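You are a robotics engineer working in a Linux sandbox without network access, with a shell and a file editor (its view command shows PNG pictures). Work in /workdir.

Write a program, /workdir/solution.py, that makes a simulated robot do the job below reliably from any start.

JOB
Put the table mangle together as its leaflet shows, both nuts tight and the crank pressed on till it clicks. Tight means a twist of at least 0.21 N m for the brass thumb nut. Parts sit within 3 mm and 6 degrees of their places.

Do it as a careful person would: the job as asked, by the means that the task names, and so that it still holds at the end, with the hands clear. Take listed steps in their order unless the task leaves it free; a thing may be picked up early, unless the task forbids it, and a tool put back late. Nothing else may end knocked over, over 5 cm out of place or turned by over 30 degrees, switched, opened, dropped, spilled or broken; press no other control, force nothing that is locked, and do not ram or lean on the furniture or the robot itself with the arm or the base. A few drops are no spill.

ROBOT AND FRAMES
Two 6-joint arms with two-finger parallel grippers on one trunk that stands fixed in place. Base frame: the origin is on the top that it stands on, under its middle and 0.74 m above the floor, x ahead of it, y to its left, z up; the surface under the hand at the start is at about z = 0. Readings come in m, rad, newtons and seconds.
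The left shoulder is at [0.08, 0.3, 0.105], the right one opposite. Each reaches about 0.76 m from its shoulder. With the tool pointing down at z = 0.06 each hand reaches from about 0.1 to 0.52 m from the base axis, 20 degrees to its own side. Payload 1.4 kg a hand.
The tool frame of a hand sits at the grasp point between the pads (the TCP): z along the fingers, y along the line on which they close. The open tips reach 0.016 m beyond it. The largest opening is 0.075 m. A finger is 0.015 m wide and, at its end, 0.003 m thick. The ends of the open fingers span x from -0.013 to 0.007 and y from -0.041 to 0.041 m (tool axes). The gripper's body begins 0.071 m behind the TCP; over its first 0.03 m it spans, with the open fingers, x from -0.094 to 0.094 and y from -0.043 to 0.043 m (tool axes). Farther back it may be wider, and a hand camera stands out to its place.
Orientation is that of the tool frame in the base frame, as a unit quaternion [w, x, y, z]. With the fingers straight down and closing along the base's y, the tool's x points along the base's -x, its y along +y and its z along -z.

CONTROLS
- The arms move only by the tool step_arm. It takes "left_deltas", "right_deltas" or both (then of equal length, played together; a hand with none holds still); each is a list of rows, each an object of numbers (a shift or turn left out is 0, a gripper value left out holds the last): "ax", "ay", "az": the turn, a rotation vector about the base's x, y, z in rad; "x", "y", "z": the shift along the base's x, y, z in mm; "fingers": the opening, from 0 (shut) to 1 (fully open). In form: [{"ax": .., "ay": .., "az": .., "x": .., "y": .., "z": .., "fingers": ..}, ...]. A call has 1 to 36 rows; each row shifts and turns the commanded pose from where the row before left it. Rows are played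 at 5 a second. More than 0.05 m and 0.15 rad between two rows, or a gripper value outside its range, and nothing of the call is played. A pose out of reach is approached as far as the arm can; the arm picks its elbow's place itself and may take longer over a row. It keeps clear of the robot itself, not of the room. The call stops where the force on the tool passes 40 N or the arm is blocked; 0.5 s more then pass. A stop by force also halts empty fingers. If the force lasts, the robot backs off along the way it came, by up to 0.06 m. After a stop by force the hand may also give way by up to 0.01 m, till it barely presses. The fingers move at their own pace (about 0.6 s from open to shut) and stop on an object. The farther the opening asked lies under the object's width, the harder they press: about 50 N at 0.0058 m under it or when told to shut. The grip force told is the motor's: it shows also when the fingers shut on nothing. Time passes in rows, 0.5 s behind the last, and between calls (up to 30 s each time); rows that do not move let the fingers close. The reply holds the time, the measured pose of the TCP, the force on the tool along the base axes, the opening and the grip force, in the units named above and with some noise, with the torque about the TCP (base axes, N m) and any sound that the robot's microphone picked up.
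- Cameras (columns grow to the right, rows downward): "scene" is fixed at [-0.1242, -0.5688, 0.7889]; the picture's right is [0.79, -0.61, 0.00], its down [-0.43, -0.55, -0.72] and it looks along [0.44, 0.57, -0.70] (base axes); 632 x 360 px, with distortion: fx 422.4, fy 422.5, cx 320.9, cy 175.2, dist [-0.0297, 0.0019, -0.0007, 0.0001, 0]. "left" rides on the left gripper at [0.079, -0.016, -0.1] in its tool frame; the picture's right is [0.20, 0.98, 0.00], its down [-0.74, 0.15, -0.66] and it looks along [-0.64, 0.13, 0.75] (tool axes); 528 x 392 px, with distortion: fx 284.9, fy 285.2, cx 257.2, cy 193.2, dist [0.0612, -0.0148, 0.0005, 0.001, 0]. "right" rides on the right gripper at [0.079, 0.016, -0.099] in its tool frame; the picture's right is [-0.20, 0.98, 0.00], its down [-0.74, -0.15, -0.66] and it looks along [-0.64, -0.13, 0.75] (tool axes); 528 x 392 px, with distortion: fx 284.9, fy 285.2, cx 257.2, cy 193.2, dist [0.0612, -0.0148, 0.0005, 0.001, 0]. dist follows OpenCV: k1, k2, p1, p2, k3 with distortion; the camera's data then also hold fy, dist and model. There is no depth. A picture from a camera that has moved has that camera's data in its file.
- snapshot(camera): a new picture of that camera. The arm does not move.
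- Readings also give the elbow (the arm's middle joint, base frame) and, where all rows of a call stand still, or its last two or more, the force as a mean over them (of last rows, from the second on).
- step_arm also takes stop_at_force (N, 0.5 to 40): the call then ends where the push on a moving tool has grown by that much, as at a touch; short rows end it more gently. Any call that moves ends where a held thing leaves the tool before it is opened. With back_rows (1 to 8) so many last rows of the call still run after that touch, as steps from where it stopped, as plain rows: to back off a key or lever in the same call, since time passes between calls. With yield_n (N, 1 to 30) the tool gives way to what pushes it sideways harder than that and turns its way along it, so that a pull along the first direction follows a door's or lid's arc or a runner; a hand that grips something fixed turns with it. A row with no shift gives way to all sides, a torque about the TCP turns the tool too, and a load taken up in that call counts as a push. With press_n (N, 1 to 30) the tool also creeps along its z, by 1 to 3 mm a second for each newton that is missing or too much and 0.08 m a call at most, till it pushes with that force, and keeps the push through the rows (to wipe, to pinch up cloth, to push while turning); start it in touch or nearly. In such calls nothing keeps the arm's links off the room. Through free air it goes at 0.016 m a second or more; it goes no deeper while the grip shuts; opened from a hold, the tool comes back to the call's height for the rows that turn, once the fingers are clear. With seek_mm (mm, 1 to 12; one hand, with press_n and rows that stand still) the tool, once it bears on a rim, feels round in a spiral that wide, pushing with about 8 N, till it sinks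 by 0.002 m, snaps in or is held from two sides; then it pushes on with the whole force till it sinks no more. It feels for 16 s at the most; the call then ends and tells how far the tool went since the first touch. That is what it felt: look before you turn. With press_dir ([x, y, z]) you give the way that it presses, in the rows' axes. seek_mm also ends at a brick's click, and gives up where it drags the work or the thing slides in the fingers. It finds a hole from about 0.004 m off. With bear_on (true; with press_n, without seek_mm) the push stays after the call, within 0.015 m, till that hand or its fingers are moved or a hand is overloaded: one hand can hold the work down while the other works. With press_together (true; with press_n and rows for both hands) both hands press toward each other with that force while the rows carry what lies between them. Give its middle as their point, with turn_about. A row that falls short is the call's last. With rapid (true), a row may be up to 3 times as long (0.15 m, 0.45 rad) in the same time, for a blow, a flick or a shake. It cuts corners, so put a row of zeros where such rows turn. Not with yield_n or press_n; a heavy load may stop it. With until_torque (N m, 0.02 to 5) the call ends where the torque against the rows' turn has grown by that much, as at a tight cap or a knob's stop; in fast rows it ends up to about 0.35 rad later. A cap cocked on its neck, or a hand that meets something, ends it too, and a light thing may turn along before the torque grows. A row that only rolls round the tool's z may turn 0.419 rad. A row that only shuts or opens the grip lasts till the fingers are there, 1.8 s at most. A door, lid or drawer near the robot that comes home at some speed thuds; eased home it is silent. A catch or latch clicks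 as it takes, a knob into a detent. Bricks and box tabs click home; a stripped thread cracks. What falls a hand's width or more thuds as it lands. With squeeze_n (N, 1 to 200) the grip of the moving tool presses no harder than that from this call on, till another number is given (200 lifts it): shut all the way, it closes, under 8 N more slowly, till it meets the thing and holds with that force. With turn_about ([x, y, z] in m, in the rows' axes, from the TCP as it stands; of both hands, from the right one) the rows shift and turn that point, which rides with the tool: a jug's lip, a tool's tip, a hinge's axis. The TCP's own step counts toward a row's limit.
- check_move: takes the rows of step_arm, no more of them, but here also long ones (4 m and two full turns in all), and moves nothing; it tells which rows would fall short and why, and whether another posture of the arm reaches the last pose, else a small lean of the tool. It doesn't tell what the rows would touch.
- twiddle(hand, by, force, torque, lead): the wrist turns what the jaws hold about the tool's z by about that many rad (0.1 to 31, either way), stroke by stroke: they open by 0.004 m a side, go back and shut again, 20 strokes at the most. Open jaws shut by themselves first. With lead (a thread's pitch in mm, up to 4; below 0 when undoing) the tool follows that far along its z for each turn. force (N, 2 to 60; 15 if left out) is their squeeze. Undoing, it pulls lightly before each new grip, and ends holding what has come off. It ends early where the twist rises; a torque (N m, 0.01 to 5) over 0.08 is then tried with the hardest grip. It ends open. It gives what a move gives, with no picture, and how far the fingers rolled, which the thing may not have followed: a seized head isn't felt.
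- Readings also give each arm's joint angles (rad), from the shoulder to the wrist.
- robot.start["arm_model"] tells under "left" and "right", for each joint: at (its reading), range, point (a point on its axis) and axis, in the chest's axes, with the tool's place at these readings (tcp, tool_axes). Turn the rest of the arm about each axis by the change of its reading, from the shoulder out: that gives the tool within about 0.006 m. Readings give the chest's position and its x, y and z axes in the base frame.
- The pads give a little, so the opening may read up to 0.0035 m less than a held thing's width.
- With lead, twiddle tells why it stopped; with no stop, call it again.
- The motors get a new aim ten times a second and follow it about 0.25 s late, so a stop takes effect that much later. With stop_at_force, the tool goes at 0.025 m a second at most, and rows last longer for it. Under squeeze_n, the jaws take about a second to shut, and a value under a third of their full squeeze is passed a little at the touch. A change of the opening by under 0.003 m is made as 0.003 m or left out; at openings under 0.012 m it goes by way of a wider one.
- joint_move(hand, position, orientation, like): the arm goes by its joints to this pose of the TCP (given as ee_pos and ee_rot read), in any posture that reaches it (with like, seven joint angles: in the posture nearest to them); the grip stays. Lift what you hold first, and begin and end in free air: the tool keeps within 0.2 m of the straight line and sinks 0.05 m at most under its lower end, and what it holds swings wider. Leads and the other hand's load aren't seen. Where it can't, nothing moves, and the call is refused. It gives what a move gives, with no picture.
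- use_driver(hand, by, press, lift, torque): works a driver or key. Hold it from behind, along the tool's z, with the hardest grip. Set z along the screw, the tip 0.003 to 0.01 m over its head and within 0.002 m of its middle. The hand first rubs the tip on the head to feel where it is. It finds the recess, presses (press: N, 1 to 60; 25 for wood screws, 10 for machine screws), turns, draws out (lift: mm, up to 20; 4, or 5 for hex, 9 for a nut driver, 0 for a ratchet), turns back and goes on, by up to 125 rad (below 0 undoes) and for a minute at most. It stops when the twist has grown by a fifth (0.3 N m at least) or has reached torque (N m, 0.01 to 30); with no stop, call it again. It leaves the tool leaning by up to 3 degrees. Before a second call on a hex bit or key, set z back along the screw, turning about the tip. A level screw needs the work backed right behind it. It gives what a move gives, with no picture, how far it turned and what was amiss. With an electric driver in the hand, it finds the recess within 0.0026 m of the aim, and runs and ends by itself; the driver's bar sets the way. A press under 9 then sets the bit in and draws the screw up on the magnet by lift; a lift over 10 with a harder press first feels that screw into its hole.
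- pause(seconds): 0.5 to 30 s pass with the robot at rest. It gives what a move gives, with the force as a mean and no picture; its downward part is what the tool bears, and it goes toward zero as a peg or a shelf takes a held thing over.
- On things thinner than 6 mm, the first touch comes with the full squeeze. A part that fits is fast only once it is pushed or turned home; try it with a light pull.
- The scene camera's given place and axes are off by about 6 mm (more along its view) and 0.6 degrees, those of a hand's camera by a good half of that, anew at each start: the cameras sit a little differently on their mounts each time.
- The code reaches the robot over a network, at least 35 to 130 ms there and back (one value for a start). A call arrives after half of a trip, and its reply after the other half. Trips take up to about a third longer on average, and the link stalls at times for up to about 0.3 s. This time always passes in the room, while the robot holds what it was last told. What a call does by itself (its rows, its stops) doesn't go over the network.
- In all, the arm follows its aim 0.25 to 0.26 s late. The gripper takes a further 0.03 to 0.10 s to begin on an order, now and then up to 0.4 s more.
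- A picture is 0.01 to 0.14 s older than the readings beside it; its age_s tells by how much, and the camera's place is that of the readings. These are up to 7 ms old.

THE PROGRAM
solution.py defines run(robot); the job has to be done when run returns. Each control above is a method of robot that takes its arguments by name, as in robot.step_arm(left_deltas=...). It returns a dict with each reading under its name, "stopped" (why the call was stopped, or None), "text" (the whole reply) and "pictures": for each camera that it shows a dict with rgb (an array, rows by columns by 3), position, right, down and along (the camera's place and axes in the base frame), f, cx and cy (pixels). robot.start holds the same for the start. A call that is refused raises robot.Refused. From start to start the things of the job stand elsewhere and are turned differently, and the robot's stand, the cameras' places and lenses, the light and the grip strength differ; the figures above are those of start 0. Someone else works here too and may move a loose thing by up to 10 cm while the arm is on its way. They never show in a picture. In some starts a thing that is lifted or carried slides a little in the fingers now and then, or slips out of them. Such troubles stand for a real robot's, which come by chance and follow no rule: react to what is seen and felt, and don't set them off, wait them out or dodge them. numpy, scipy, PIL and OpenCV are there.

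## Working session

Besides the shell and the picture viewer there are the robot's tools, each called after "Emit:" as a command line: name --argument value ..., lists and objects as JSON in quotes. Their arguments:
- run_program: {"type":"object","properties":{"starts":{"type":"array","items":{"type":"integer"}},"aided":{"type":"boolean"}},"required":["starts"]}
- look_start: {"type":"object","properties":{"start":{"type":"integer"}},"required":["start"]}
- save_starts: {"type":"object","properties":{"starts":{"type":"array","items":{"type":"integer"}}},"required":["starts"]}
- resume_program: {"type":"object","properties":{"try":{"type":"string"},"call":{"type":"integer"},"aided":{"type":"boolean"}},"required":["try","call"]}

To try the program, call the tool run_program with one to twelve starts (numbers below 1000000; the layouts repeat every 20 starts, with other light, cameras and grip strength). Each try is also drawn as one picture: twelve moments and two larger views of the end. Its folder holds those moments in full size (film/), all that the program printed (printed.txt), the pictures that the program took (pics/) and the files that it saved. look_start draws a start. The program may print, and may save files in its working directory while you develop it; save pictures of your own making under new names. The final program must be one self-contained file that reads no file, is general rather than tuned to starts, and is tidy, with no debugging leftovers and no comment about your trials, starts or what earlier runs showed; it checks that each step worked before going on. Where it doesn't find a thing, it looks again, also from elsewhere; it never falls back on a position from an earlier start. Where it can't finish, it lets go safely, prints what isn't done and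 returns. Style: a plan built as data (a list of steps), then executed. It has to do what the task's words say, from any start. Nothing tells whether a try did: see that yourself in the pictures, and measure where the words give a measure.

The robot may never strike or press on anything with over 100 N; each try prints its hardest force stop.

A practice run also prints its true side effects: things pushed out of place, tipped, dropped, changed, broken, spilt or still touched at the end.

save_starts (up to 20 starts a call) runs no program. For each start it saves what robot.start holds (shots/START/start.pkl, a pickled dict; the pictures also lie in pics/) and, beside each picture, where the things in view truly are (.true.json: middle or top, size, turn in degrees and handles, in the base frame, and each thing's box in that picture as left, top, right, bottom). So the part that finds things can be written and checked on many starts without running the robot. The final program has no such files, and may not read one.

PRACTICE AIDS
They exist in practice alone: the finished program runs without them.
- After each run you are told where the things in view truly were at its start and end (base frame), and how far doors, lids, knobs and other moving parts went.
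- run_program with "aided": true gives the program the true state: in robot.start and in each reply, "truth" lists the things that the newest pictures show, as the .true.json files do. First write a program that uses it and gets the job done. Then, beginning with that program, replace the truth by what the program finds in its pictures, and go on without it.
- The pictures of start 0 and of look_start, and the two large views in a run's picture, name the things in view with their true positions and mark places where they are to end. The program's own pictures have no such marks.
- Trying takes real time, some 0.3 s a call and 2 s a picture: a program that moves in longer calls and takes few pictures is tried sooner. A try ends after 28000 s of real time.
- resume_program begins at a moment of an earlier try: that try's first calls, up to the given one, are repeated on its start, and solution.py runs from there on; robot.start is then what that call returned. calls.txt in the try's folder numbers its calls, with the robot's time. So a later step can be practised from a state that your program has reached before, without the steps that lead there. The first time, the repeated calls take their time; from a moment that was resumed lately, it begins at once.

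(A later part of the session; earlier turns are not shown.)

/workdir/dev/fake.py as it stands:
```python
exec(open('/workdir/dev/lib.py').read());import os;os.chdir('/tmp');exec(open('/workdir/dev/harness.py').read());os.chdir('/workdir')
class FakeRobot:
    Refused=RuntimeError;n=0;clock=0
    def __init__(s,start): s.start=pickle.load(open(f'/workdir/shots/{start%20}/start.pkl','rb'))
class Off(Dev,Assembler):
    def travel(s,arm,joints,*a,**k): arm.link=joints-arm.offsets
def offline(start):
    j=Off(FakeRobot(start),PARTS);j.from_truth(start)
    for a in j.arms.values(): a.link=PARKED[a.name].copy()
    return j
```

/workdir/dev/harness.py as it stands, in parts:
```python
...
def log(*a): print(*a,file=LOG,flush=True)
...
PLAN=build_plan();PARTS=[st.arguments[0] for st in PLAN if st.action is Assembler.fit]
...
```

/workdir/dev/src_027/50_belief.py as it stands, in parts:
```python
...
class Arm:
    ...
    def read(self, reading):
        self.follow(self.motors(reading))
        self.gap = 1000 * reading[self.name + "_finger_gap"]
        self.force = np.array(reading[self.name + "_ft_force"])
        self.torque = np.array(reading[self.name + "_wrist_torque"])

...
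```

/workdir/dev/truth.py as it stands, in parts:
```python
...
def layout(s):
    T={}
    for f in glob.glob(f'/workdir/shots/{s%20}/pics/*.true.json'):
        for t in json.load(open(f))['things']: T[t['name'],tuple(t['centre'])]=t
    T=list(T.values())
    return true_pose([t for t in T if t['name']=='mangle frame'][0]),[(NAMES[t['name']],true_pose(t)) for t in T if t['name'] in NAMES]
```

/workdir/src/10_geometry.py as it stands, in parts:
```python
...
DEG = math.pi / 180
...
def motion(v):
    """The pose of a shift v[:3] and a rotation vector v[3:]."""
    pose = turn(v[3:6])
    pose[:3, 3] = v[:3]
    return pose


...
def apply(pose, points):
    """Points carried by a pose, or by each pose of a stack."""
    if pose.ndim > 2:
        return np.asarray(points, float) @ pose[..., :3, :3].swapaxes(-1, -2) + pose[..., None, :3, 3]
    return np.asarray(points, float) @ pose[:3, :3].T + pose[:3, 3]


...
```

```bash
cd /workdir && awk '/^STEP 5/,/^STEP 6/' runs/027_start214/log.txt | grep -E "TROUBLE|PLAN|play #1(2[0-9]|4[5-9]|5[0-2]) |SAYS|AGREED" | cut -c1-175 | sed 's/push.*F/F/' | head -50; grep "arm right" runs/027_start214/log.txt
```

```text
TROUBLE #114 fit the left bearing: no way to bring the bearing to its place 
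  PLAN 1.6 RL [(180, -190, 0)] w15 pick 15/0.26 seat 22/0.31
   #120 t228 SAYS ["right hand out of reach, approached as far as the arm can: row 3 (row 3: the arm would meet the robot's body; short by 0.005 m and 0.0 rad)"]
      play #120 r 3 off [0.3 0.4 4.7] dq [ 0.21 -0.4  -0.89  1.23  0.08  0.17] push [-1  1  1 -1  1 -1] c [-0.01 -0.2   0.17 -0.22  0.09  0.03] w [0.13 0.22 0.2  0.19 0.26 0.2
   #122 t229 SAYS ["right hand out of reach, approached as far as the arm can: row 1 (row 1: the arm would meet the robot's body; short by 0.008 m and 0.0 rad)"]
      play #122 r 3 off [ 2.5  4.6 23.8] dq [ 1.09 -1.38 -4.94  6.42 -0.2   0.87] push [-1  1  1 -1  1 -1] c [-0.01 -0.2   0.17 -0.22  0.09  0.03] w [0.13 0.22 0.2  0.19 0.26 
   #124 t230 SAYS ["right hand out of reach, approached as far as the arm can: row 1 (row 1: the arm would meet the robot's body; short by 0.008 m and 0.0 rad)"]
      play #124 r 4 off [ 2.8  5.4 26.8] dq [ 1.19 -1.58 -5.57  7.29 -0.33  0.86] push [-1  1  1 -1  1 -1] c [-0.01 -0.2   0.17 -0.22  0.09  0.03] w [0.13 0.22 0.2  0.19 0.26 
   #125 t230 SAYS ["right hand out of reach, approached as far as the arm can: row 1 (row 1: the arm would meet the robot's body; short by 0.007 m and 0.0 rad)"]
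      play #125 r 4 off [ 2.8  5.3 26.7] dq [ 1.19 -1.57 -5.55  7.26 -0.32  0.86] push [-1  1  1 -1  1 -1] c [-0.01 -0.2   0.17 -0.22  0.09  0.03] w [0.13 0.22 0.2  0.19 0.26 
   #126 t231 SAYS ["right hand out of reach, approached as far as the arm can: row 1 (row 1: the arm would meet the robot's body; short by 0.006 m and 0.0 rad)"]
      play #126 r 4 off [ 2.5  5.  25.3] dq [ 1.1  -1.43 -5.27  6.94 -0.32  0.94] push [-1  1  1 -1  1 -1] c [-0.01 -0.2   0.17 -0.22  0.09  0.03] w [0.13 0.22 0.2  0.19 0.26 
   #127 t232 SAYS ["right hand out of reach, approached as far as the arm can: row 1 (row 1: the arm would meet the robot's body; short by 0.006 m and 0.0 rad)"]
      play #127 r 4 off [ 2.5  5.  25.3] dq [ 1.1  -1.43 -5.27  6.94 -0.32  0.94] push [-1  1  1 -1  1 -1] c [-0.01 -0.2   0.17 -0.22  0.09  0.03] w [0.13 0.22 0.2  0.19 0.26 
   #128 t233 SAYS ["right hand out of reach, approached as far as the arm can: row 1 (row 1: the arm would meet the robot's body; short by 0.007 m and 0.0 rad)"]
      play #128 r 4 off [ 2.5  4.9 25.3] dq [ 1.07 -1.44 -5.26  6.94 -0.31  0.91] push [-1  1  1 -1  1 -1] c [-0.01 -0.2   0.17 -0.22  0.09  0.03] w [0.13 0.22 0.2  0.19 0.26 
   #129 t234 SAYS ["right hand out of reach, approached as far as the arm can: row 1 (row 1: the arm would meet the robot's body; short by 0.007 m and 0.0 rad)"]
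      play #129 r 4 off [ 2.5  4.9 25.3] dq [ 1.07 -1.44 -5.26  6.94 -0.31  0.91] push [-1  1  1 -1  1 -1] c [-0.01 -0.2   0.17 -0.22  0.09  0.03] w [0.13 0.22 0.2  0.19 0.26 
TROUBLE #129 fit the left bearing: the fingers do not get round the bearing 
   AGREED [134, 137, 139] bearing 12.9s ['[ 155.2 -304.5    0.4] [ 0.7  0.9 60.8]']
  PLAN 1.5 RL [(180, -190, 0)] w15 pick 15/0.26 seat 22/0.31
   #143 t277 SAYS ["right hand out of reach, approached as far as the arm can: row 3 (row 3: the arm would meet the robot's body; short by 0.004 m and 0.0 rad)"]
   #145 t278 SAYS ["right hand out of reach, approached as far as the arm can: row 1 (row 1: the arm would meet the robot's body; short by 0.008 m and 0.0 rad)"]
      play #145 r 3 off [ 3.7  5.9 22.1] dq [ 0.64  0.39 -5.42  6.03 -0.74  0.45] push [-1 -1  1 -1  1 -1] c [-0.03 -0.3   0.19  0.03  0.01  0.3 ] w [0.15 0.17 0.18 0.17 0.25 
   #147 t279 SAYS ["right hand out of reach, approached as far as the arm can: row 1 (row 1: the arm would meet the robot's body; short by 0.007 m and 0.0 rad)"]
      play #147 r 4 off [ 4.1  6.8 25.2] dq [ 0.6   0.47 -6.22  7.   -1.03  0.13] push [-1 -1  1 -1  1 -1] c [-0.03 -0.3   0.19  0.03  0.01  0.3 ] w [0.15 0.17 0.18 0.17 0.25 
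   #148 t280 SAYS ["right hand out of reach, approached as far as the arm can: row 1 (row 1: the arm would meet the robot's body; short by 0.006 m and 0.0 rad)"]
      play #148 r 4 off [ 4.1  6.7 25.2] dq [ 0.59  0.47 -6.21  7.   -1.    0.13] push [-1 -1  1 -1  1 -1] c [-0.03 -0.3   0.19  0.03  0.01  0.3 ] w [0.15 0.17 0.18 0.17 0.25 
   #149 t281 SAYS ["right hand out of reach, approached as far as the arm can: row 1 (row 1: the arm would meet the robot's body; short by 0.007 m and 0.0 rad)"]
      play #149 r 4 off [ 4.1  6.6 25.1] dq [ 0.59  0.48 -6.19  6.97 -0.99  0.13] push [-1 -1  1 -1  1 -1] c [-0.03 -0.3   0.19  0.03  0.01  0.3 ] w [0.15 0.17 0.18 0.17 0.25 
   #150 t281 SAYS ["right hand out of reach, approached as far as the arm can: row 1 (row 1: the arm would meet the robot's body; short by 0.007 m and 0.0 rad)"]
      play #150 r 4 off [ 4.2  6.6 25.1] dq [ 0.59  0.48 -6.19  6.97 -0.97  0.13] push [-1 -1  1 -1  1 -1] c [-0.03 -0.3   0.19  0.03  0.01  0.3 ] w [0.15 0.17 0.18 0.17 0.25 
   #151 t282 SAYS ["right hand out of reach, approached as far as the arm can: row 1 (row 1: the arm would meet the robot's body; short by 0.007 m and 0.0 rad)"]
      play #151 r 4 off [ 4.1  6.6 25.1] dq [ 0.6   0.46 -6.18  6.98 -0.97  0.14] push [-1 -1  1 -1  1 -1] c [-0.03 -0.3   0.19  0.03  0.01  0.3 ] w [0.15 0.17 0.18 0.17 0.25 
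   #152 t283 SAYS ["right hand out of reach, approached as far as the arm can: row 1 (row 1: the arm would meet the robot's body; short by 0.006 m and 0.0 rad)"]
      play #152 r 4 off [ 4.1  6.6 25.1] dq [ 0.6   0.46 -6.18  6.98 -0.97  0.14] push [-1 -1  1 -1  1 -1] c [-0.03 -0.3   0.19  0.03  0.01  0.3 ] w [0.15 0.17 0.18 0.17 0.25 
TROUBLE #152 fit the left bearing: the fingers do not get round the bearing 
   AGREED [157, 160, 162] bearing 12.8s ['[ 154.7 -307.9   -1.9] [  -0.4   -0.6 -118.7]']
  PLAN 2.0 RL [(180, -190, 0)] w15 pick 16/0.27 seat 22/0.31
   #166 t331 SAYS ["right hand out of reach, approached as far as the arm can: row 3 (row 3: the arm would meet the robot's body; short by 0.006 m and 0.0 rad)"]
   #168 t332 SAYS ["right hand out of reach, approached as far as the arm can: row 1 (row 1: the arm would meet the robot's body; short by 0.008 m and 0.0 rad)"]
   #170 t333 SAYS ["right hand out of reach, approached as far as the arm can: row 1 (row 1: the arm would meet the robot's body; short by 0.009 m and 0.0 rad)"]
   #171 t333 SAYS ["right hand out of reach, approached as far as the arm can: row 1 (row 1: the arm would meet the robot's body; short by 0.006 m and 0.0 rad)"]
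   #172 t334 SAYS ["right hand out of reach, approached as far as the arm can: row 1 (row 1: the arm would meet the robot's body; short by 0.007 m and 0.0 rad)"]
   #173 t335 SAYS ["right hand out of reach, approached as far as the arm can: row 1 (row 1: the arm would meet the robot's body; short by 0.006 m and 0.0 rad)"]
   #174 t336 SAYS ["right hand out of reach, approached as far as the arm can: row 1 (row 1: the arm would meet the robot's body; short by 0.007 m and 0.0 rad)"]
   #175 t336 SAYS ["right hand out of reach, approached as far as the arm can: row 1 (row 1: the arm would meet the robot's body; short by 0.006 m and 0.0 rad)"]
TROUBLE #175 fit the left bearing: the fingers do not get round the bearing 
   AGREED [180, 183, 185] bearing 13.5s ['[ 153.4 -305.3   -1.1] [  -1.1    0.1 -119.4]']
TROUBLE #185 fit the left bearing: no way to bring the bearing to its place 
   arm right [-0.11  0.94 -0.19  0.66 -0.79 -3.02] [ 1.6 -1.   0.6] [-0.3 -0.8 -0. ] mount [ 1.8 -2.7 -1.9] [-0.2  0.1  0.2]
```

```bash
cd /workdir && awk '/^STEP 11/,/^STEP 12/' runs/027_start215/log.txt | grep -E "TROUBLE|PLAN|SAYS|AGREED|STRAYED|spring sup|above|work" | cut -c1-150 | head -48; echo; awk '/^STEP 11/,/^STEP 12/' runs/027_start217/log.txt | grep -E "TROUBLE|PLAN|SAYS|AGREED|STRAYED|play #45[0-3]" | cut -c1-175 | sed 's/push.*F/F/'| head -20
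```

```text
    #489 r spring sup 0.96 n 111 fit [-2.3  2.9  7.1] [-4.  -3.2 -0. ] d 282
  PLAN 1.4 RL [(370, -69, 0)] w16 pick 0/0.37 seat 23/0.35
    #492 r spring sup 0.96 n 111 fit [-0.5 -0.5  4. ] [3.7 4.3 0. ] d 186
    #494 r spring sup 0.96 n 110 fit [ 0.9 -0.6  2.7] [ 3.6  3.7 -0. ] d 172
    #496 r spring sup 0.82 n 110 fit [ 1.8 -0.7  2.5] [ 3.5  3.8 -0. ] d 155
    #500 r spring sup 0.70 n 44 fit [-3.9  0.7 -3.1] [ 1.1  2.8 -0.1] d 153
  PLAN 1.1 RL [(370, -69, 0)] w16 pick held seat 23/0.35
    #502 r spring sup 0.75 n 45 fit [-1.5  0.6 -2. ] [ 1.7  1.5 -0.1] d 154
    #508 r spring sup 0.96 n 111 fit [ 4.  -0.7  4.2] [0.7 5.3 0. ] d 188
  PLAN 0.7 L [] w16 pick 23/0.55 seat 23/0.35
    #513 l spring sup 0.67 n 110 fit [ 4.9 -0.4  5.4] [-0.2  0.4 -0. ] d 164
    #515 l spring sup 0.65 n 110 fit [ 4.5 -0.7  4.3] [-0.3 -0.1  0. ] d 150
    #517 l spring sup 0.63 n 110 fit [ 3.5 -0.6  2.6] [-0.2 -0.2  0. ] d 137
    #524 l spring sup 0.68 n 67 fit [-8.3 -1.9 -8.7] [ 0.4  2.  -0.1] d 135
  PLAN 0.3 L [] w16 pick held seat 21/0.30
    #527 l spring sup 0.63 n 57 fit [-7.5 -1.  -5.2] [ 0.4  2.6 -0. ] d 136
    STRAYED spring 0.75 [-6.5  0.6 -2.1] [ 0.5 14.9  0.1]
    #529 l spring sup 0.75 n 40 fit [-6.5  0.6 -2.1] [ 0.5 14.9  0.1] d 137
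TROUBLE #531 fit the left spring: the spring has turned too far in the fingers 
  PLAN 1.4 LL [(253, 147, 5)] w16 pick held seat 23/0.35
TROUBLE #532 fit the left spring: no clear way 
  PLAN 1.7 LL [(253, 147, 5)] w16 pick held seat 23/0.35
TROUBLE #532 fit the left spring: no clear way 
    #535 l spring sup 0.55 n 87 fit [6.5 0.3 9.8] [-1.5 -3.  -0.1] d 144
    #541 l spring sup 0.69 n 110 fit [12.9  1.4 11. ] [-0.1  0.1 -0.1] d 174
   AGREED [545, 547, 549] spring 2.3s ['[148.3 158.4   5. ] [  0.1   0.1 -97.9]']
    #549 l spring sup 0.89 n 110 fit [-0.1  0.1  3.2] [ 6.8  1.5 -0. ] d 216
  PLAN 0.7 L [] w16 pick 21/0.46 seat 23/0.35
    #552 l spring sup 0.64 n 110 fit [-5.5  2.1  3.5] [-2.4  0.8 -0.1] d 164
    #554 l spring sup 0.62 n 110 fit [-3.5  0.8  3.1] [-1.8  0.2 -0. ] d 152
    #556 l spring sup 0.49 n 108 fit [-2.2  0.6  0.8] [-2.1 -0.4 -0. ] d 139
    #560 l spring sup 0.60 n 56 fit [ 0.1 -0.2  0.6] [-0.8 -2.5 -0. ] d 135
  PLAN 0.3 L [] w16 pick held seat 21/0.31
    #563 l spring sup 0.57 n 55 fit [ 9.2  1.5 -9. ] [-0.5 -3.  -0. ] d 135
    STRAYED spring 0.75 [ 6.2 -0.3 -1.5] [ -2.1 -16.1  -0.6]
    #565 l spring sup 0.75 n 40 fit [ 6.2 -0.3 -1.5] [ -2.1 -16.1  -0.6] d 137
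TROUBLE #566 fit the left spring: the spring has turned too far in the fingers 
  PLAN 1.5 LL [(253, 147, 5)] w16 pick held seat 38/0.76
TROUBLE #567 fit the left spring: no clear way 
  PLAN 1.9 LL [(253, 147, 5)] w16 pick held seat 38/0.76
TROUBLE #567 fit the left spring: no clear way 
    #570 l spring sup 0.58 n 70 fit [-4.2 -0.3  6.8] [ 1.9  3.8 -0.1] d 142
    #576 l spring sup 0.70 n 110 fit [-10.3   0.   12.6] [ 0.3  0.1 -0.1] d 173
   AGREED [580, 582, 584] spring 2.1s ['[149.  154.8   7.5] [  2.1  -0.9 -44. ]']
    #584 l spring sup 0.97 n 110 fit [-0.1 -0.5  3.1] [ 1.7 -0.7 -0. ] d 217
  PLAN 0.9 L [] w16 pick 43/0.32 seat 45/0.95
    STRAYED spring 0.61 [-2.4  3.6 -2.3] [-1.7  1.9  1.9]
    #587 l spring sup 0.61 n 110 fit [-2.4  3.6 -2.3] [-1.7  1.9  1.9] d 152

  PLAN 1.5 RL [(120, -129, 0)] w16 pick 0/0.42 seat 23/0.21
  PLAN 1.2 RL [(120, -129, 0)] w16 pick held seat 23/0.21
      play #450 r 4 off [-0.4 -0.3  0.1] dq [-0.02 -0.03  0.03  0.07 -0.06  0.17] push [ 1  1  1 -1  1  1] c [ 0.23  0.14 -0.11 -0.04  0.37 -0.1 ] w [0.09 0.27 0.21 0.22 0.13 
      play #451 r 1 off [-0.4 -0.2  2.1] dq [ 0.06 -0.11 -0.38  0.63 -0.    0.17] push [ 1  1  1 -1  1 -1] c [ 0.22  0.16 -0.05 -0.18  0.36 -0.12] w [0.09 0.27 0.22 0.23 0.13 
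      play #452 r 1 off [-0.1 -0.2  2. ] dq [ 0.06 -0.01 -0.43  0.65  0.09  0.16] push [-1  1  1 -1  1 -1] c [ 0.18  0.16  0.02 -0.31  0.36 -0.13] w [0.1  0.27 0.22 0.24 0.13 
      play #453 r 7 off [-0.3  0.  11.6] dq [ 0.   -1.16 -1.8   2.94  0.01  0.09] push [-1  1  1 -1 -1 -1] c [ 0.18  0.16  0.02 -0.31  0.36 -0.13] w [0.1  0.27 0.22 0.24 0.13 
TROUBLE #453 fit the left spring: there is something under the spring 
  PLAN 1.4 RL [(120, -69, 0)] w16 pick held seat 23/0.21
TROUBLE #459 fit the left spring: there is something under the spring 
TROUBLE #467 fit the left spring: there is something under the spring 
   AGREED [479, 481, 483] spring 2.3s ['[118.6  47.6   1.7] [  1.5   1.8 167. ]']
  PLAN 0.7 L [] w16 pick 21/0.68 seat 23/0.21
  PLAN 0.4 L [] w16 pick held seat 22/0.18
    STRAYED spring 0.54 [-1.1  2.2  4.5] [ 1.3 -5.2  0.1]
    STRAYED spring 0.51 [ 1.7  2.  -2.9] [-0.1 -4.4 -0. ]
```

```bash
cd /workdir && export OMP_NUM_THREADS=1 && cat dev/sf.py; grep -n -E "spring sup|fingers #44" runs/027_start217/log.txt | awk -F'#' '{split($2,a," "); if (a[1]>=432 && a[1]<=476) print}' | cut -c1-120; python3 dev/sf.py 027_start215 4 2.5 60 524 527 529 565 && cp v/a.png v/b.png
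```

```text
# sf.py run cols scale half n_name ... : show fits, cropped round the body
exec(open('/workdir/dev/lib.py').read())
def sol(k): return globals()[k] if isinstance(k,str) else fingers_solid(round(k,1))
def load(run,key):
    d=pickle.load(open(f'{run}/fits/{key}.pkl','rb'));pic=pickle.load(open(f"{run}/fits/{key.split(chr(95))[0]}.pic","rb"));shot=Shot(pic,pic.get("gains",1.0))
    return d,shot,sol(d['solid']),[(sol(k),T) for k,T in d['others']]
if __name__=='__main__':
  run=glob.glob('/workdir/runs/'+sys.argv[1]+'*')[0];cols,sc,half=int(sys.argv[2]),float(sys.argv[3]),int(sys.argv[4]);ims=[]
  for key in sys.argv[5:]:
    plain=key.endswith('-');key=key.rstrip('-')
    key=key if '_' in key else [f.split('/')[-1][:-4] for f in sorted(glob.glob(f'{run}/fits/{key}_*.pkl'),key=lambda f:'frame' in f)][0]
    d,shot,so,others=load(run,key);e=visible_edges(shot,so,d['pose'],others,3000)
    c=np.clip(shot.size-shot.project(apply(d['pose'],so.corners.mean(0))),half,shot.size-half) if half else None
    im=draw(shot,[] if plain else [e],sc,None if c is None else (*(c-half),*(c+half)))
    cv2.putText(im,'%s %.2f'%(key,d['sup']),(3,14),0,.5,(255,255,255));ims.append(im)
  tile(ims,cols)
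839:    #434 r spring sup 0.95 n 111 fit [-2.9 -2.1  5.5] [ 2.  -5.6 -0. ] d 191
841:    #436 r spring sup 0.92 n 110 fit [-2.3  0.4  4.1] [ 1.5 -4.8 -0. ] d 173
843:    #438 r spring sup 0.78 n 110 fit [-3.6 -0.1  3.7] [ 1.2 -2.6  0.1] d 157
850:      fingers #445 r to 0: 16.4 {'squeeze_n': 25.0} 21.6 
852:    #447 r spring sup 0.65 n 46 fit [-2.4  0.6 -3.1] [ 0.7  2.7 -0. ] d 156
856:    #449 r spring sup 0.76 n 47 fit [-1.2  0.3 -1.2] [ 0.8  2.1 -0. ] d 156
877:    #456 r spring sup 0.63 n 80 fit [ 6.  -1.1  1.2] [-0.7 -3.8 -0. ] d 157
896:    #462 r spring sup 0.84 n 94 fit [ 1.3 -0.3  0. ] [ 2.  10.8 -0.3] d 157
916:    #470 r spring sup 0.81 n 95 fit [ 1.2 -0.2  2.6] [ 1.9  3.5 -0.1] d 159
922:    #476 r spring sup 0.95 n 99 fit [2.2 0.8 6.7] [1.  3.7 0. ] d 199
```

View /workdir/v/b.png

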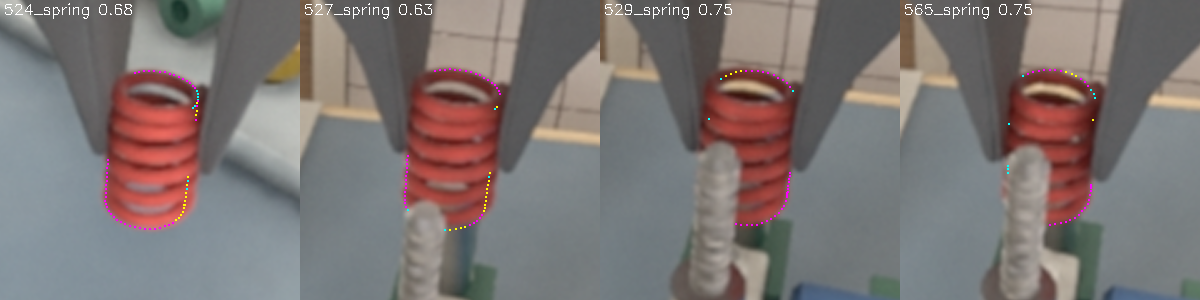

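```bash
cd /workdir && export OMP_NUM_THREADS=1 && python3 dev/sf.py 027_start217 6 1.6 62 438 447 449 456 462 470 && sed -n 843,856p runs/027_start217/log.txt | cut -c1-110
```

```text
    #438 r spring sup 0.78 n 110 fit [-3.6 -0.1  3.7] [ 1.2 -2.6  0.1] d 157
      play #439 r 1 off [-1.3 -0.8 -0. ] dq [-0.12  0.04  0.01  0.24  0.15  0.  ] push [ 1 -1  1 -1  1  1] c [
      play #440 r 1 off [ 0.2 -1.3  0.1] dq [-0.12 -0.08  0.05 -0.15  0.22  0.07] push [ 1 -1  1 -1 -1  1] c [
      play #441 r 1 off [-0.8 -0.6  0.2] dq [-0.12 -0.08  0.07  0.09  0.05  0.05] push [ 1  1 -1  1 -1  1] c [
      play #442 r 1 off [ 1.  -0.2 -0.2] dq [-0.12  0.12 -0.14 -0.11 -0.2   0.05] push [ 1  1 -1 -1 -1  1] c [
      play #443 r 1 off [-0.7 -0.5 -0.2] dq [-0.12 -0.03  0.1   0.01  0.01  0.05] push [ 1 -1  1  1  1  1] c [
      play #444 r 1 off [-0.4 -0.5 -0.3] dq [-0.12  0.04  0.03  0.01  0.01  0.12] push [ 1  1 -1  1  1  1] c [
      fingers #445 r to 0: 16.4 {'squeeze_n': 25.0} 21.6 
      play #446 r 9 off [-0.1  0.4 -0.5] dq [ 0.02  0.01  0.11 -0.1  -0.1   0.06] push [ 1 -1 -1  1  1  1] c [
    #447 r spring sup 0.65 n 46 fit [-2.4  0.6 -3.1] [ 0.7  2.7 -0. ] d 156
  PLAN 1.2 RL [(120, -129, 0)] w16 pick held seat 23/0.21
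      play #448 r 24 off [-0.3 -1.5  0.8] dq [-0.32 -0.24  0.04  0.36 -0.28 -0.02] push [ 1 -1  1  1 -1  1] c 
    #449 r frame sup 0.22 n 30 fit [-0.6 -0.1 -0.9] [-0.   0.1 -0. ] d 447
    #449 r spring sup 0.76 n 47 fit [-1.2  0.3 -1.2] [ 0.8  2.1 -0. ] d 156
```

View /workdir/v/a.png

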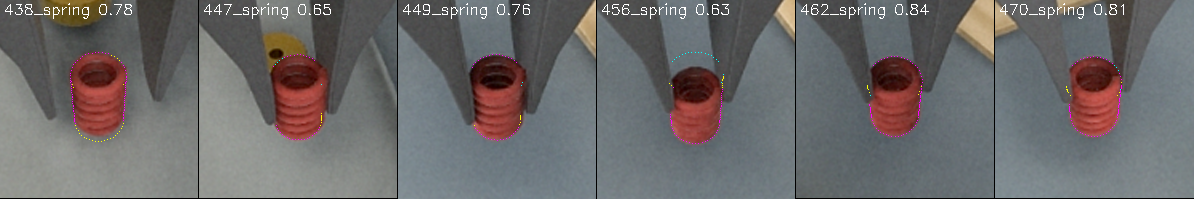

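```bash
cd /workdir && sed -n 857,915p runs/027_start217/log.txt | grep -E "play|PLAN|TROUBLE|SAYS" | sed 's/push.*F/F/' | cut -c1-130; grep -E "arm (left|right)" runs/027_start217/log.txt
```

```text
      play #450 r 4 off [-0.4 -0.3  0.1] dq [-0.02 -0.03  0.03  0.07 -0.06  0.17] F [0.7 0.8 1.2] W 0.20
      play #451 r 1 off [-0.4 -0.2  2.1] dq [ 0.06 -0.11 -0.38  0.63 -0.    0.17] F [ 0.1 -0.7  3.5] W 0.19
      play #452 r 1 off [-0.1 -0.2  2. ] dq [ 0.06 -0.01 -0.43  0.65  0.09  0.16] F [-1.2 -2.3  3.4] W 0.19
      play #453 r 7 off [-0.3  0.  11.6] dq [ 0.   -1.16 -1.8   2.94  0.01  0.09] F [ 0.1  0.7 12.6] W 0.19
TROUBLE #453 fit the left spring: there is something under the spring 
      play #454 r 4 off [0.1 1.  0.2] dq [ 0.13  0.45 -0.38  0.17  0.08  0.01] F [-0.3 -0.3 -2.8] W 0.19
  PLAN 1.4 RL [(120, -69, 0)] w16 pick held seat 23/0.21
      play #455 r 5 off [ 0.5 -0.3 -1.7] dq [-0.01  0.09  0.32 -0.37  0.2   0.18] F [ 0.8 -2.5  0. ] W 0.19
      play #457 r 4 off [1.2 1.2 0.3] dq [-0.09 -0.03 -0.09 -0.21  0.15 -0.05] F [ 0.9  1.4 -0.6] W 0.19
      play #458 r 1 off [ 0.4  0.3 -0.2] dq [-0.1   0.03  0.02 -0.11 -0.03  0.04] F [-0.9 -0.2  0.9] W 0.19
      play #459 r 5 off [0.4 1.5 8.5] dq [-0.03 -0.71 -1.35  1.73  0.02 -0.02] F [0.2 0.2 8.4] W 0.19
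TROUBLE #459 fit the left spring: there is something under the spring 
      play #460 r 4 off [ 0.5  0.5 -0.5] dq [ 0.01  0.03  0.04 -0.21  0.04 -0.32] F [ 0.1  1.5 -0.7] W 0.19
      play #461 r 9 off [ 1.7 -0.3 -0.5] dq [-0.29 -0.3   0.46 -0.54 -0.04 -0.49] F [-0.4 -2.  -0.3] W 0.19
      play #463 r 5 off [-0.3 -0.8  0. ] dq [ 0.14 -0.33  0.4  -0.24  0.23  0.08] F [-0.9 -3.9 -0.9] W 0.19
      play #464 r 1 off [ 0.2  1.9 -0.6] dq [ 0.13  0.2  -0.24 -0.22  0.16  0.06] F [1.  2.8 0.8] W 0.19
      play #465 r 1 off [-0.4 -0.9 -0.5] dq [0.13 0.12 0.03 0.17 0.18 0.06] F [ 0.1  2.7 -0.9] W 0.19
      play #466 r 1 off [-0.7 -0.6 -0.7] dq [ 0.13  0.18 -0.    0.13  0.06  0.06] F [-0.1  0.   0.2] W 0.19
      play #467 r 5 off [-0.1  0.1  7.5] dq [ 0.02 -0.45 -1.13  1.64  0.02  0.  ] F [0.2 2.1 5.2] W 0.19
TROUBLE #467 fit the left spring: there is something under the spring 
      play #468 r 5 off [ 0.1 -0.1 -0.1] dq [-0.18  0.07 -0.03  0.05 -0.26  0.11] F [ 1.9  0.4 -0.9] W 0.19
      play #469 r 30 off [-0.1  1.2  0.2] dq [ 0.2  -0.11  0.01 -0.24  0.25  0.47] F [3.2 3.8 0.4] W 0.19
   arm left [ 0.    0.27 -0.22  2.63 -0.07  0.37] [12.6  0.3 -4.2] [ 0.1 -0.4 -0. ] mount [ 3.9 -1.6  3.3] [-0.4 -0.1 -0.2]
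   arm right [ 0.08  0.63  0.08  1.29  0.25 -5.39] [ 7.3  3.  -2. ] [-0.2 -1.   0. ] mount [-0.8  1.  -7.4] [-0.1 -0.3  0.1]
```

```bash
cd /workdir && grep -E "TRUTH (top|feed)" runs/027_start218/log.txt; awk '/^STEP 12/,/^STEP 13/' runs/027_start218/log.txt | grep -E "TROUBLE|PLAN|SIGHT|AGREED|tried top|match top" | cut -c1-140 | awk 'NR<=16 || /TROUBLE|AGREED|PLAN/' | head -40; cat dev/ss.py
```

```text
   TRUTH top beam 4.5 0.7 [297.2 408.9   3.3] [  0.1   0.  -90.7]
   TRUTH feed board 4.9 0.8 [296.7 236.8   2.3] [  0.    0.1 -90.8]
   TRUTH feed board 4.2 0.7 [277.9 317.4   2.5] [  0.1  -0.1 -94.7]
       match top beam 0 [304.4 406.    2. ] [ 0.   0.  89.4] full 0.98 contrast 0.65
       tried top beam [296.9 407.    2. ] [ 0.   0.  89.7] sup 0.46 bonus 0.38
       tried top beam [296.6 407.4   3.2] [ -0.   -0.  -90.3] sup 0.46 bonus 0.43
   SIGHT #502 0.1s []
       match top beam 0 [301.5 404.6   2. ] [ 0.   0.  89.5] full 0.99 contrast 0.62
       tried top beam [296.9 404.8   2. ] [ 0.   0.  89.6] sup 0.54 bonus 0.37
       tried top beam [295.3 405.3   6.3] [ 0.4  0.3 89.5] sup 0.55 bonus 0.37
   SIGHT #504 0.3s []
       match top beam 0 [333.3 408.9   2. ] [ -0.   -0.  -90.6] full 0.75 contrast 0.48
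       match top beam 0 [295.4 408.1   2. ] [ 0.   0.  90.4] full 0.79 contrast 0.49
       tried top beam [337.7 407.7   2. ] [ -0.   -0.  -90.6] sup 0.43 bonus 0.30
       tried top beam [332.9 408.2   1.6] [  0.8   0.8 -90.6] sup 0.44 bonus 0.30
       tried top beam [296.  408.3   2. ] [ 0.   0.  89.4] sup 0.62 bonus 0.31
       tried top beam [296.  407.8   3.2] [ 0.7 -0.9 89.3] sup 0.62 bonus 0.31
   SIGHT #506 0.6s []
   SIGHT #510 0.0s []
TROUBLE #542 fit the top beam: the top beam is not to be found 
TROUBLE #580 fit the top beam: the top beam is not to be found 
   AGREED [590, 592, 594] top beam 3.4s ['[295.7 407.4   4.3] [ -0.1  -0.  -90.2]']
   AGREED [596, 598, 600] top beam 5.3s ['[295.5 406.    4.8] [ -1.   -0.  -90.5]']
  PLAN 1.0 L [] w60 pick 39/0.42 seat 40/0.31
  PLAN 0.5 L [] w60 pick held seat 40/0.31
# ss.py run cols scale [n..] : the scan pictures
exec(open('/workdir/dev/lib.py').read())
run='/workdir/runs/'+sys.argv[1];cols,sc=int(sys.argv[2]),float(sys.argv[3]);ims=[]
fs=sorted(glob.glob(run+'/scans/*_0.pkl'),key=lambda f:int(f.split('/')[-1].split('_')[0]))
for f in fs:
    n=f.split('/')[-1].split('_')[0]
    if sys.argv[4:] and n not in sys.argv[4:]: continue
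    d=pickle.load(open(f,'rb'));im=canvas(Shot(d['pic']),sc);cv2.putText(im,n+d['hand'][0],(3,14),0,.5,(255,255,255));ims.append(im)
tile(ims,cols)
```

```bash
cd /workdir && export OMP_NUM_THREADS=1 && awk '/^STEP 12/,/^STEP 13/' runs/027_start218/log.txt | grep -E "top beam sup|SIGHT" | cut -c1-140 | awk '!/SIGHT.*\[\]/' | head; awk '/^STEP 17/,/^STEP 18/' runs/027_start218/log.txt | grep -E "TROUBLE|PLAN|SIGHT|AGREED|tried feed|board sup" | cut -c1-140 | awk 'NR<=12 || /TROUBLE|AGREED|PLAN/' | head -20; python3 dev/ss.py 027_start218 3 0.8 502 504 506
```

```text
   SIGHT #588 0.3s [('top beam', '0.92', (253, 408, 2))]
    #588 l top beam sup 0.51 n 259 fit [-0.  -1.3  5. ] [-0.3 -0.2  0.1] d 329
    #594 l top beam sup 0.53 n 510 fit [ 0.1 -0.   0.3] [-0.1 -0.1  0. ] d 293
    #600 l top beam sup 0.77 n 441 fit [-0.4  0.3  0.6] [0.1 0.1 0.1] d 349
    #602 l top beam sup 0.44 n 277 fit [-2.6  1.8 -0.1] [ 0.5  1.1 -0. ] d 155
    #604 l top beam sup 0.40 n 284 fit [-1.8  0.9 -0.6] [0.2 0.6 0.3] d 146
    #606 l top beam sup 0.35 n 183 fit [-0.4  1.6 -0. ] [0.2 0.7 0.1] d 138
    #614 l top beam sup 0.52 n 147 fit [ 0.4 -3.1 -0.9] [0.1 0.7 0.1] d 137
    #616 l top beam sup 0.62 n 148 fit [ 0.2 -1.1 -0.4] [-0.   0.6  0. ] d 139
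    #618 l top beam sup 0.63 n 148 fit [ 0.2 -0.8 -0.2] [0.  0.4 0. ] d 139
       tried feed board [296.3 233.9   2. ] [ -0.   -0.  -90.1] sup 0.44 bonus 0.37
       tried feed board [296.4 233.8   1.7] [  0.    0.1 -90.1] sup 0.44 bonus 0.43
   SIGHT #1076 0.5s []
       tried feed board [294.9 234.    2. ] [ -0.   -0.  -90.2] sup 0.58 bonus 0.34
       tried feed board [295.1 235.2   5. ] [ -1.2  -0.1 -90.4] sup 0.58 bonus 0.34
   SIGHT #1078 1.3s []
       tried feed board [296.9 235.8   2. ] [ -0.   -0.  -90.5] sup 0.60 bonus 0.36
       tried feed board [296.3 235.8   3.6] [  1.3   0.5 -90.5] sup 0.60 bonus 0.36
   SIGHT #1082 1.2s []
       tried feed board [314.  233.7   2. ] [ -0.   -0.  -90.2] sup 0.27 bonus 0.34
       tried feed board [312.1 237.7   4.1] [ 11.3   9.6 -89.4] sup 0.40 bonus 0.34
   SIGHT #1085 1.0s []
TROUBLE #1116 fit the front feed board: the feed board is not to be found 
  PLAN 0.7 L [] w12 pick 15/0.63 seat 15/0.31
  PLAN 0.4 L [] w12 pick held seat 14/0.26
```

View /workdir/v/a.png

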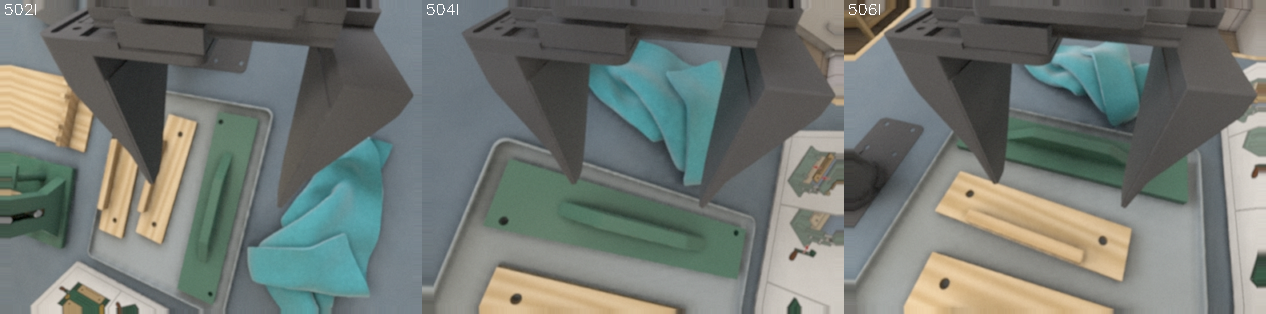

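```bash
cd /workdir && export OMP_NUM_THREADS=1 && cat > /tmp/t.py <<'EOF'
exec(open('/workdir/dev/fake.py').read())
import re,collections
K={k.name:k for k in PARTS};R=collections.defaultdict(list)
for f in sorted(glob.glob('/workdir/runs/02[567]_*/log.txt')):
    s=int(f.split('start')[-1].split('/')[0]);F,parts=layout(s);L=open(f).read().split('\n');bad=False
    for l in L:
        if l.startswith('STEP'): bad=False
        if 'left the tool' in l or 'slipped' in l or l.startswith('  PLAN'): bad=True
        m=re.match(r'\s+tried (.*?) \[(.*?)\] \[(.*?)\] sup (\S+) bonus 0.43',l)
        if m and not bad and m[1] in K:
            k=K[m[1]];T=motion(np.r_[np.array(m[2].split(),float),np.array(m[3].split(),float)*DEG])
            e=[np.linalg.norm((apply(T,k.middle)-apply(P,k.middle))[:2]) for kk,P in parts if kk is k]
            R[k.name,bool(e) and min(e)<14].append(float(m[4]))
for k in sorted(R): v=np.sort(R[k]);print(k,len(v),v[:6] if k[1] else v[-12:],np.median(v))
EOF
python3 /tmp/t.py
```

```text
('bearing', np.False_) 23 [0.57 0.58 0.58 0.64 0.64 0.69 0.71 0.76 0.77 0.8  0.84 0.87] 0.57
('bearing', np.True_) 79 [0.24 0.42 0.45 0.45 0.5  0.51] 0.7
('crank', False) 8 [0.47 0.49 0.54 0.57 0.58 0.58 0.64 0.64] 0.575
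('crank', np.True_) 29 [0.01 0.42 0.49 0.5  0.51 0.51] 0.57
('feed board', np.False_) 6 [0.68 0.69 0.69 0.69 0.69 0.69] 0.69
('feed board', np.True_) 88 [0.24 0.39 0.41 0.44 0.44 0.47] 0.695
('nut', np.False_) 2 [0.84 0.93] 0.885
('nut', np.True_) 67 [0.33 0.47 0.61 0.62 0.63 0.66] 0.85
('pressure block', np.False_) 148 [0.64 0.64 0.64 0.65 0.66 0.66 0.66 0.66 0.67 0.67 0.67 0.7 ] 0.45
('pressure block', np.True_) 91 [0.34 0.42 0.44 0.46 0.49 0.49] 0.64
('rubber roller', np.True_) 38 [0.71 0.73 0.73 0.74 0.74 0.74] 0.79
('spring', np.False_) 10 [0.49 0.5  0.5  0.57 0.88 0.94 0.97 0.99 1.   1.  ] 0.9099999999999999
('spring', np.True_) 94 [0.   0.05 0.48 0.5  0.51 0.52] 0.68
('top beam', np.False_) 6 [0.27 0.33 0.34 0.34 0.39 0.39] 0.34
('top beam', np.True_) 37 [0.46 0.46 0.47 0.55 0.55 0.58] 0.75
('wooden roller', np.False_) 1 [0.49] 0.49
('wooden roller', np.True_) 34 [0.62 0.76 0.77 0.77 0.77 0.77] 0.81
```

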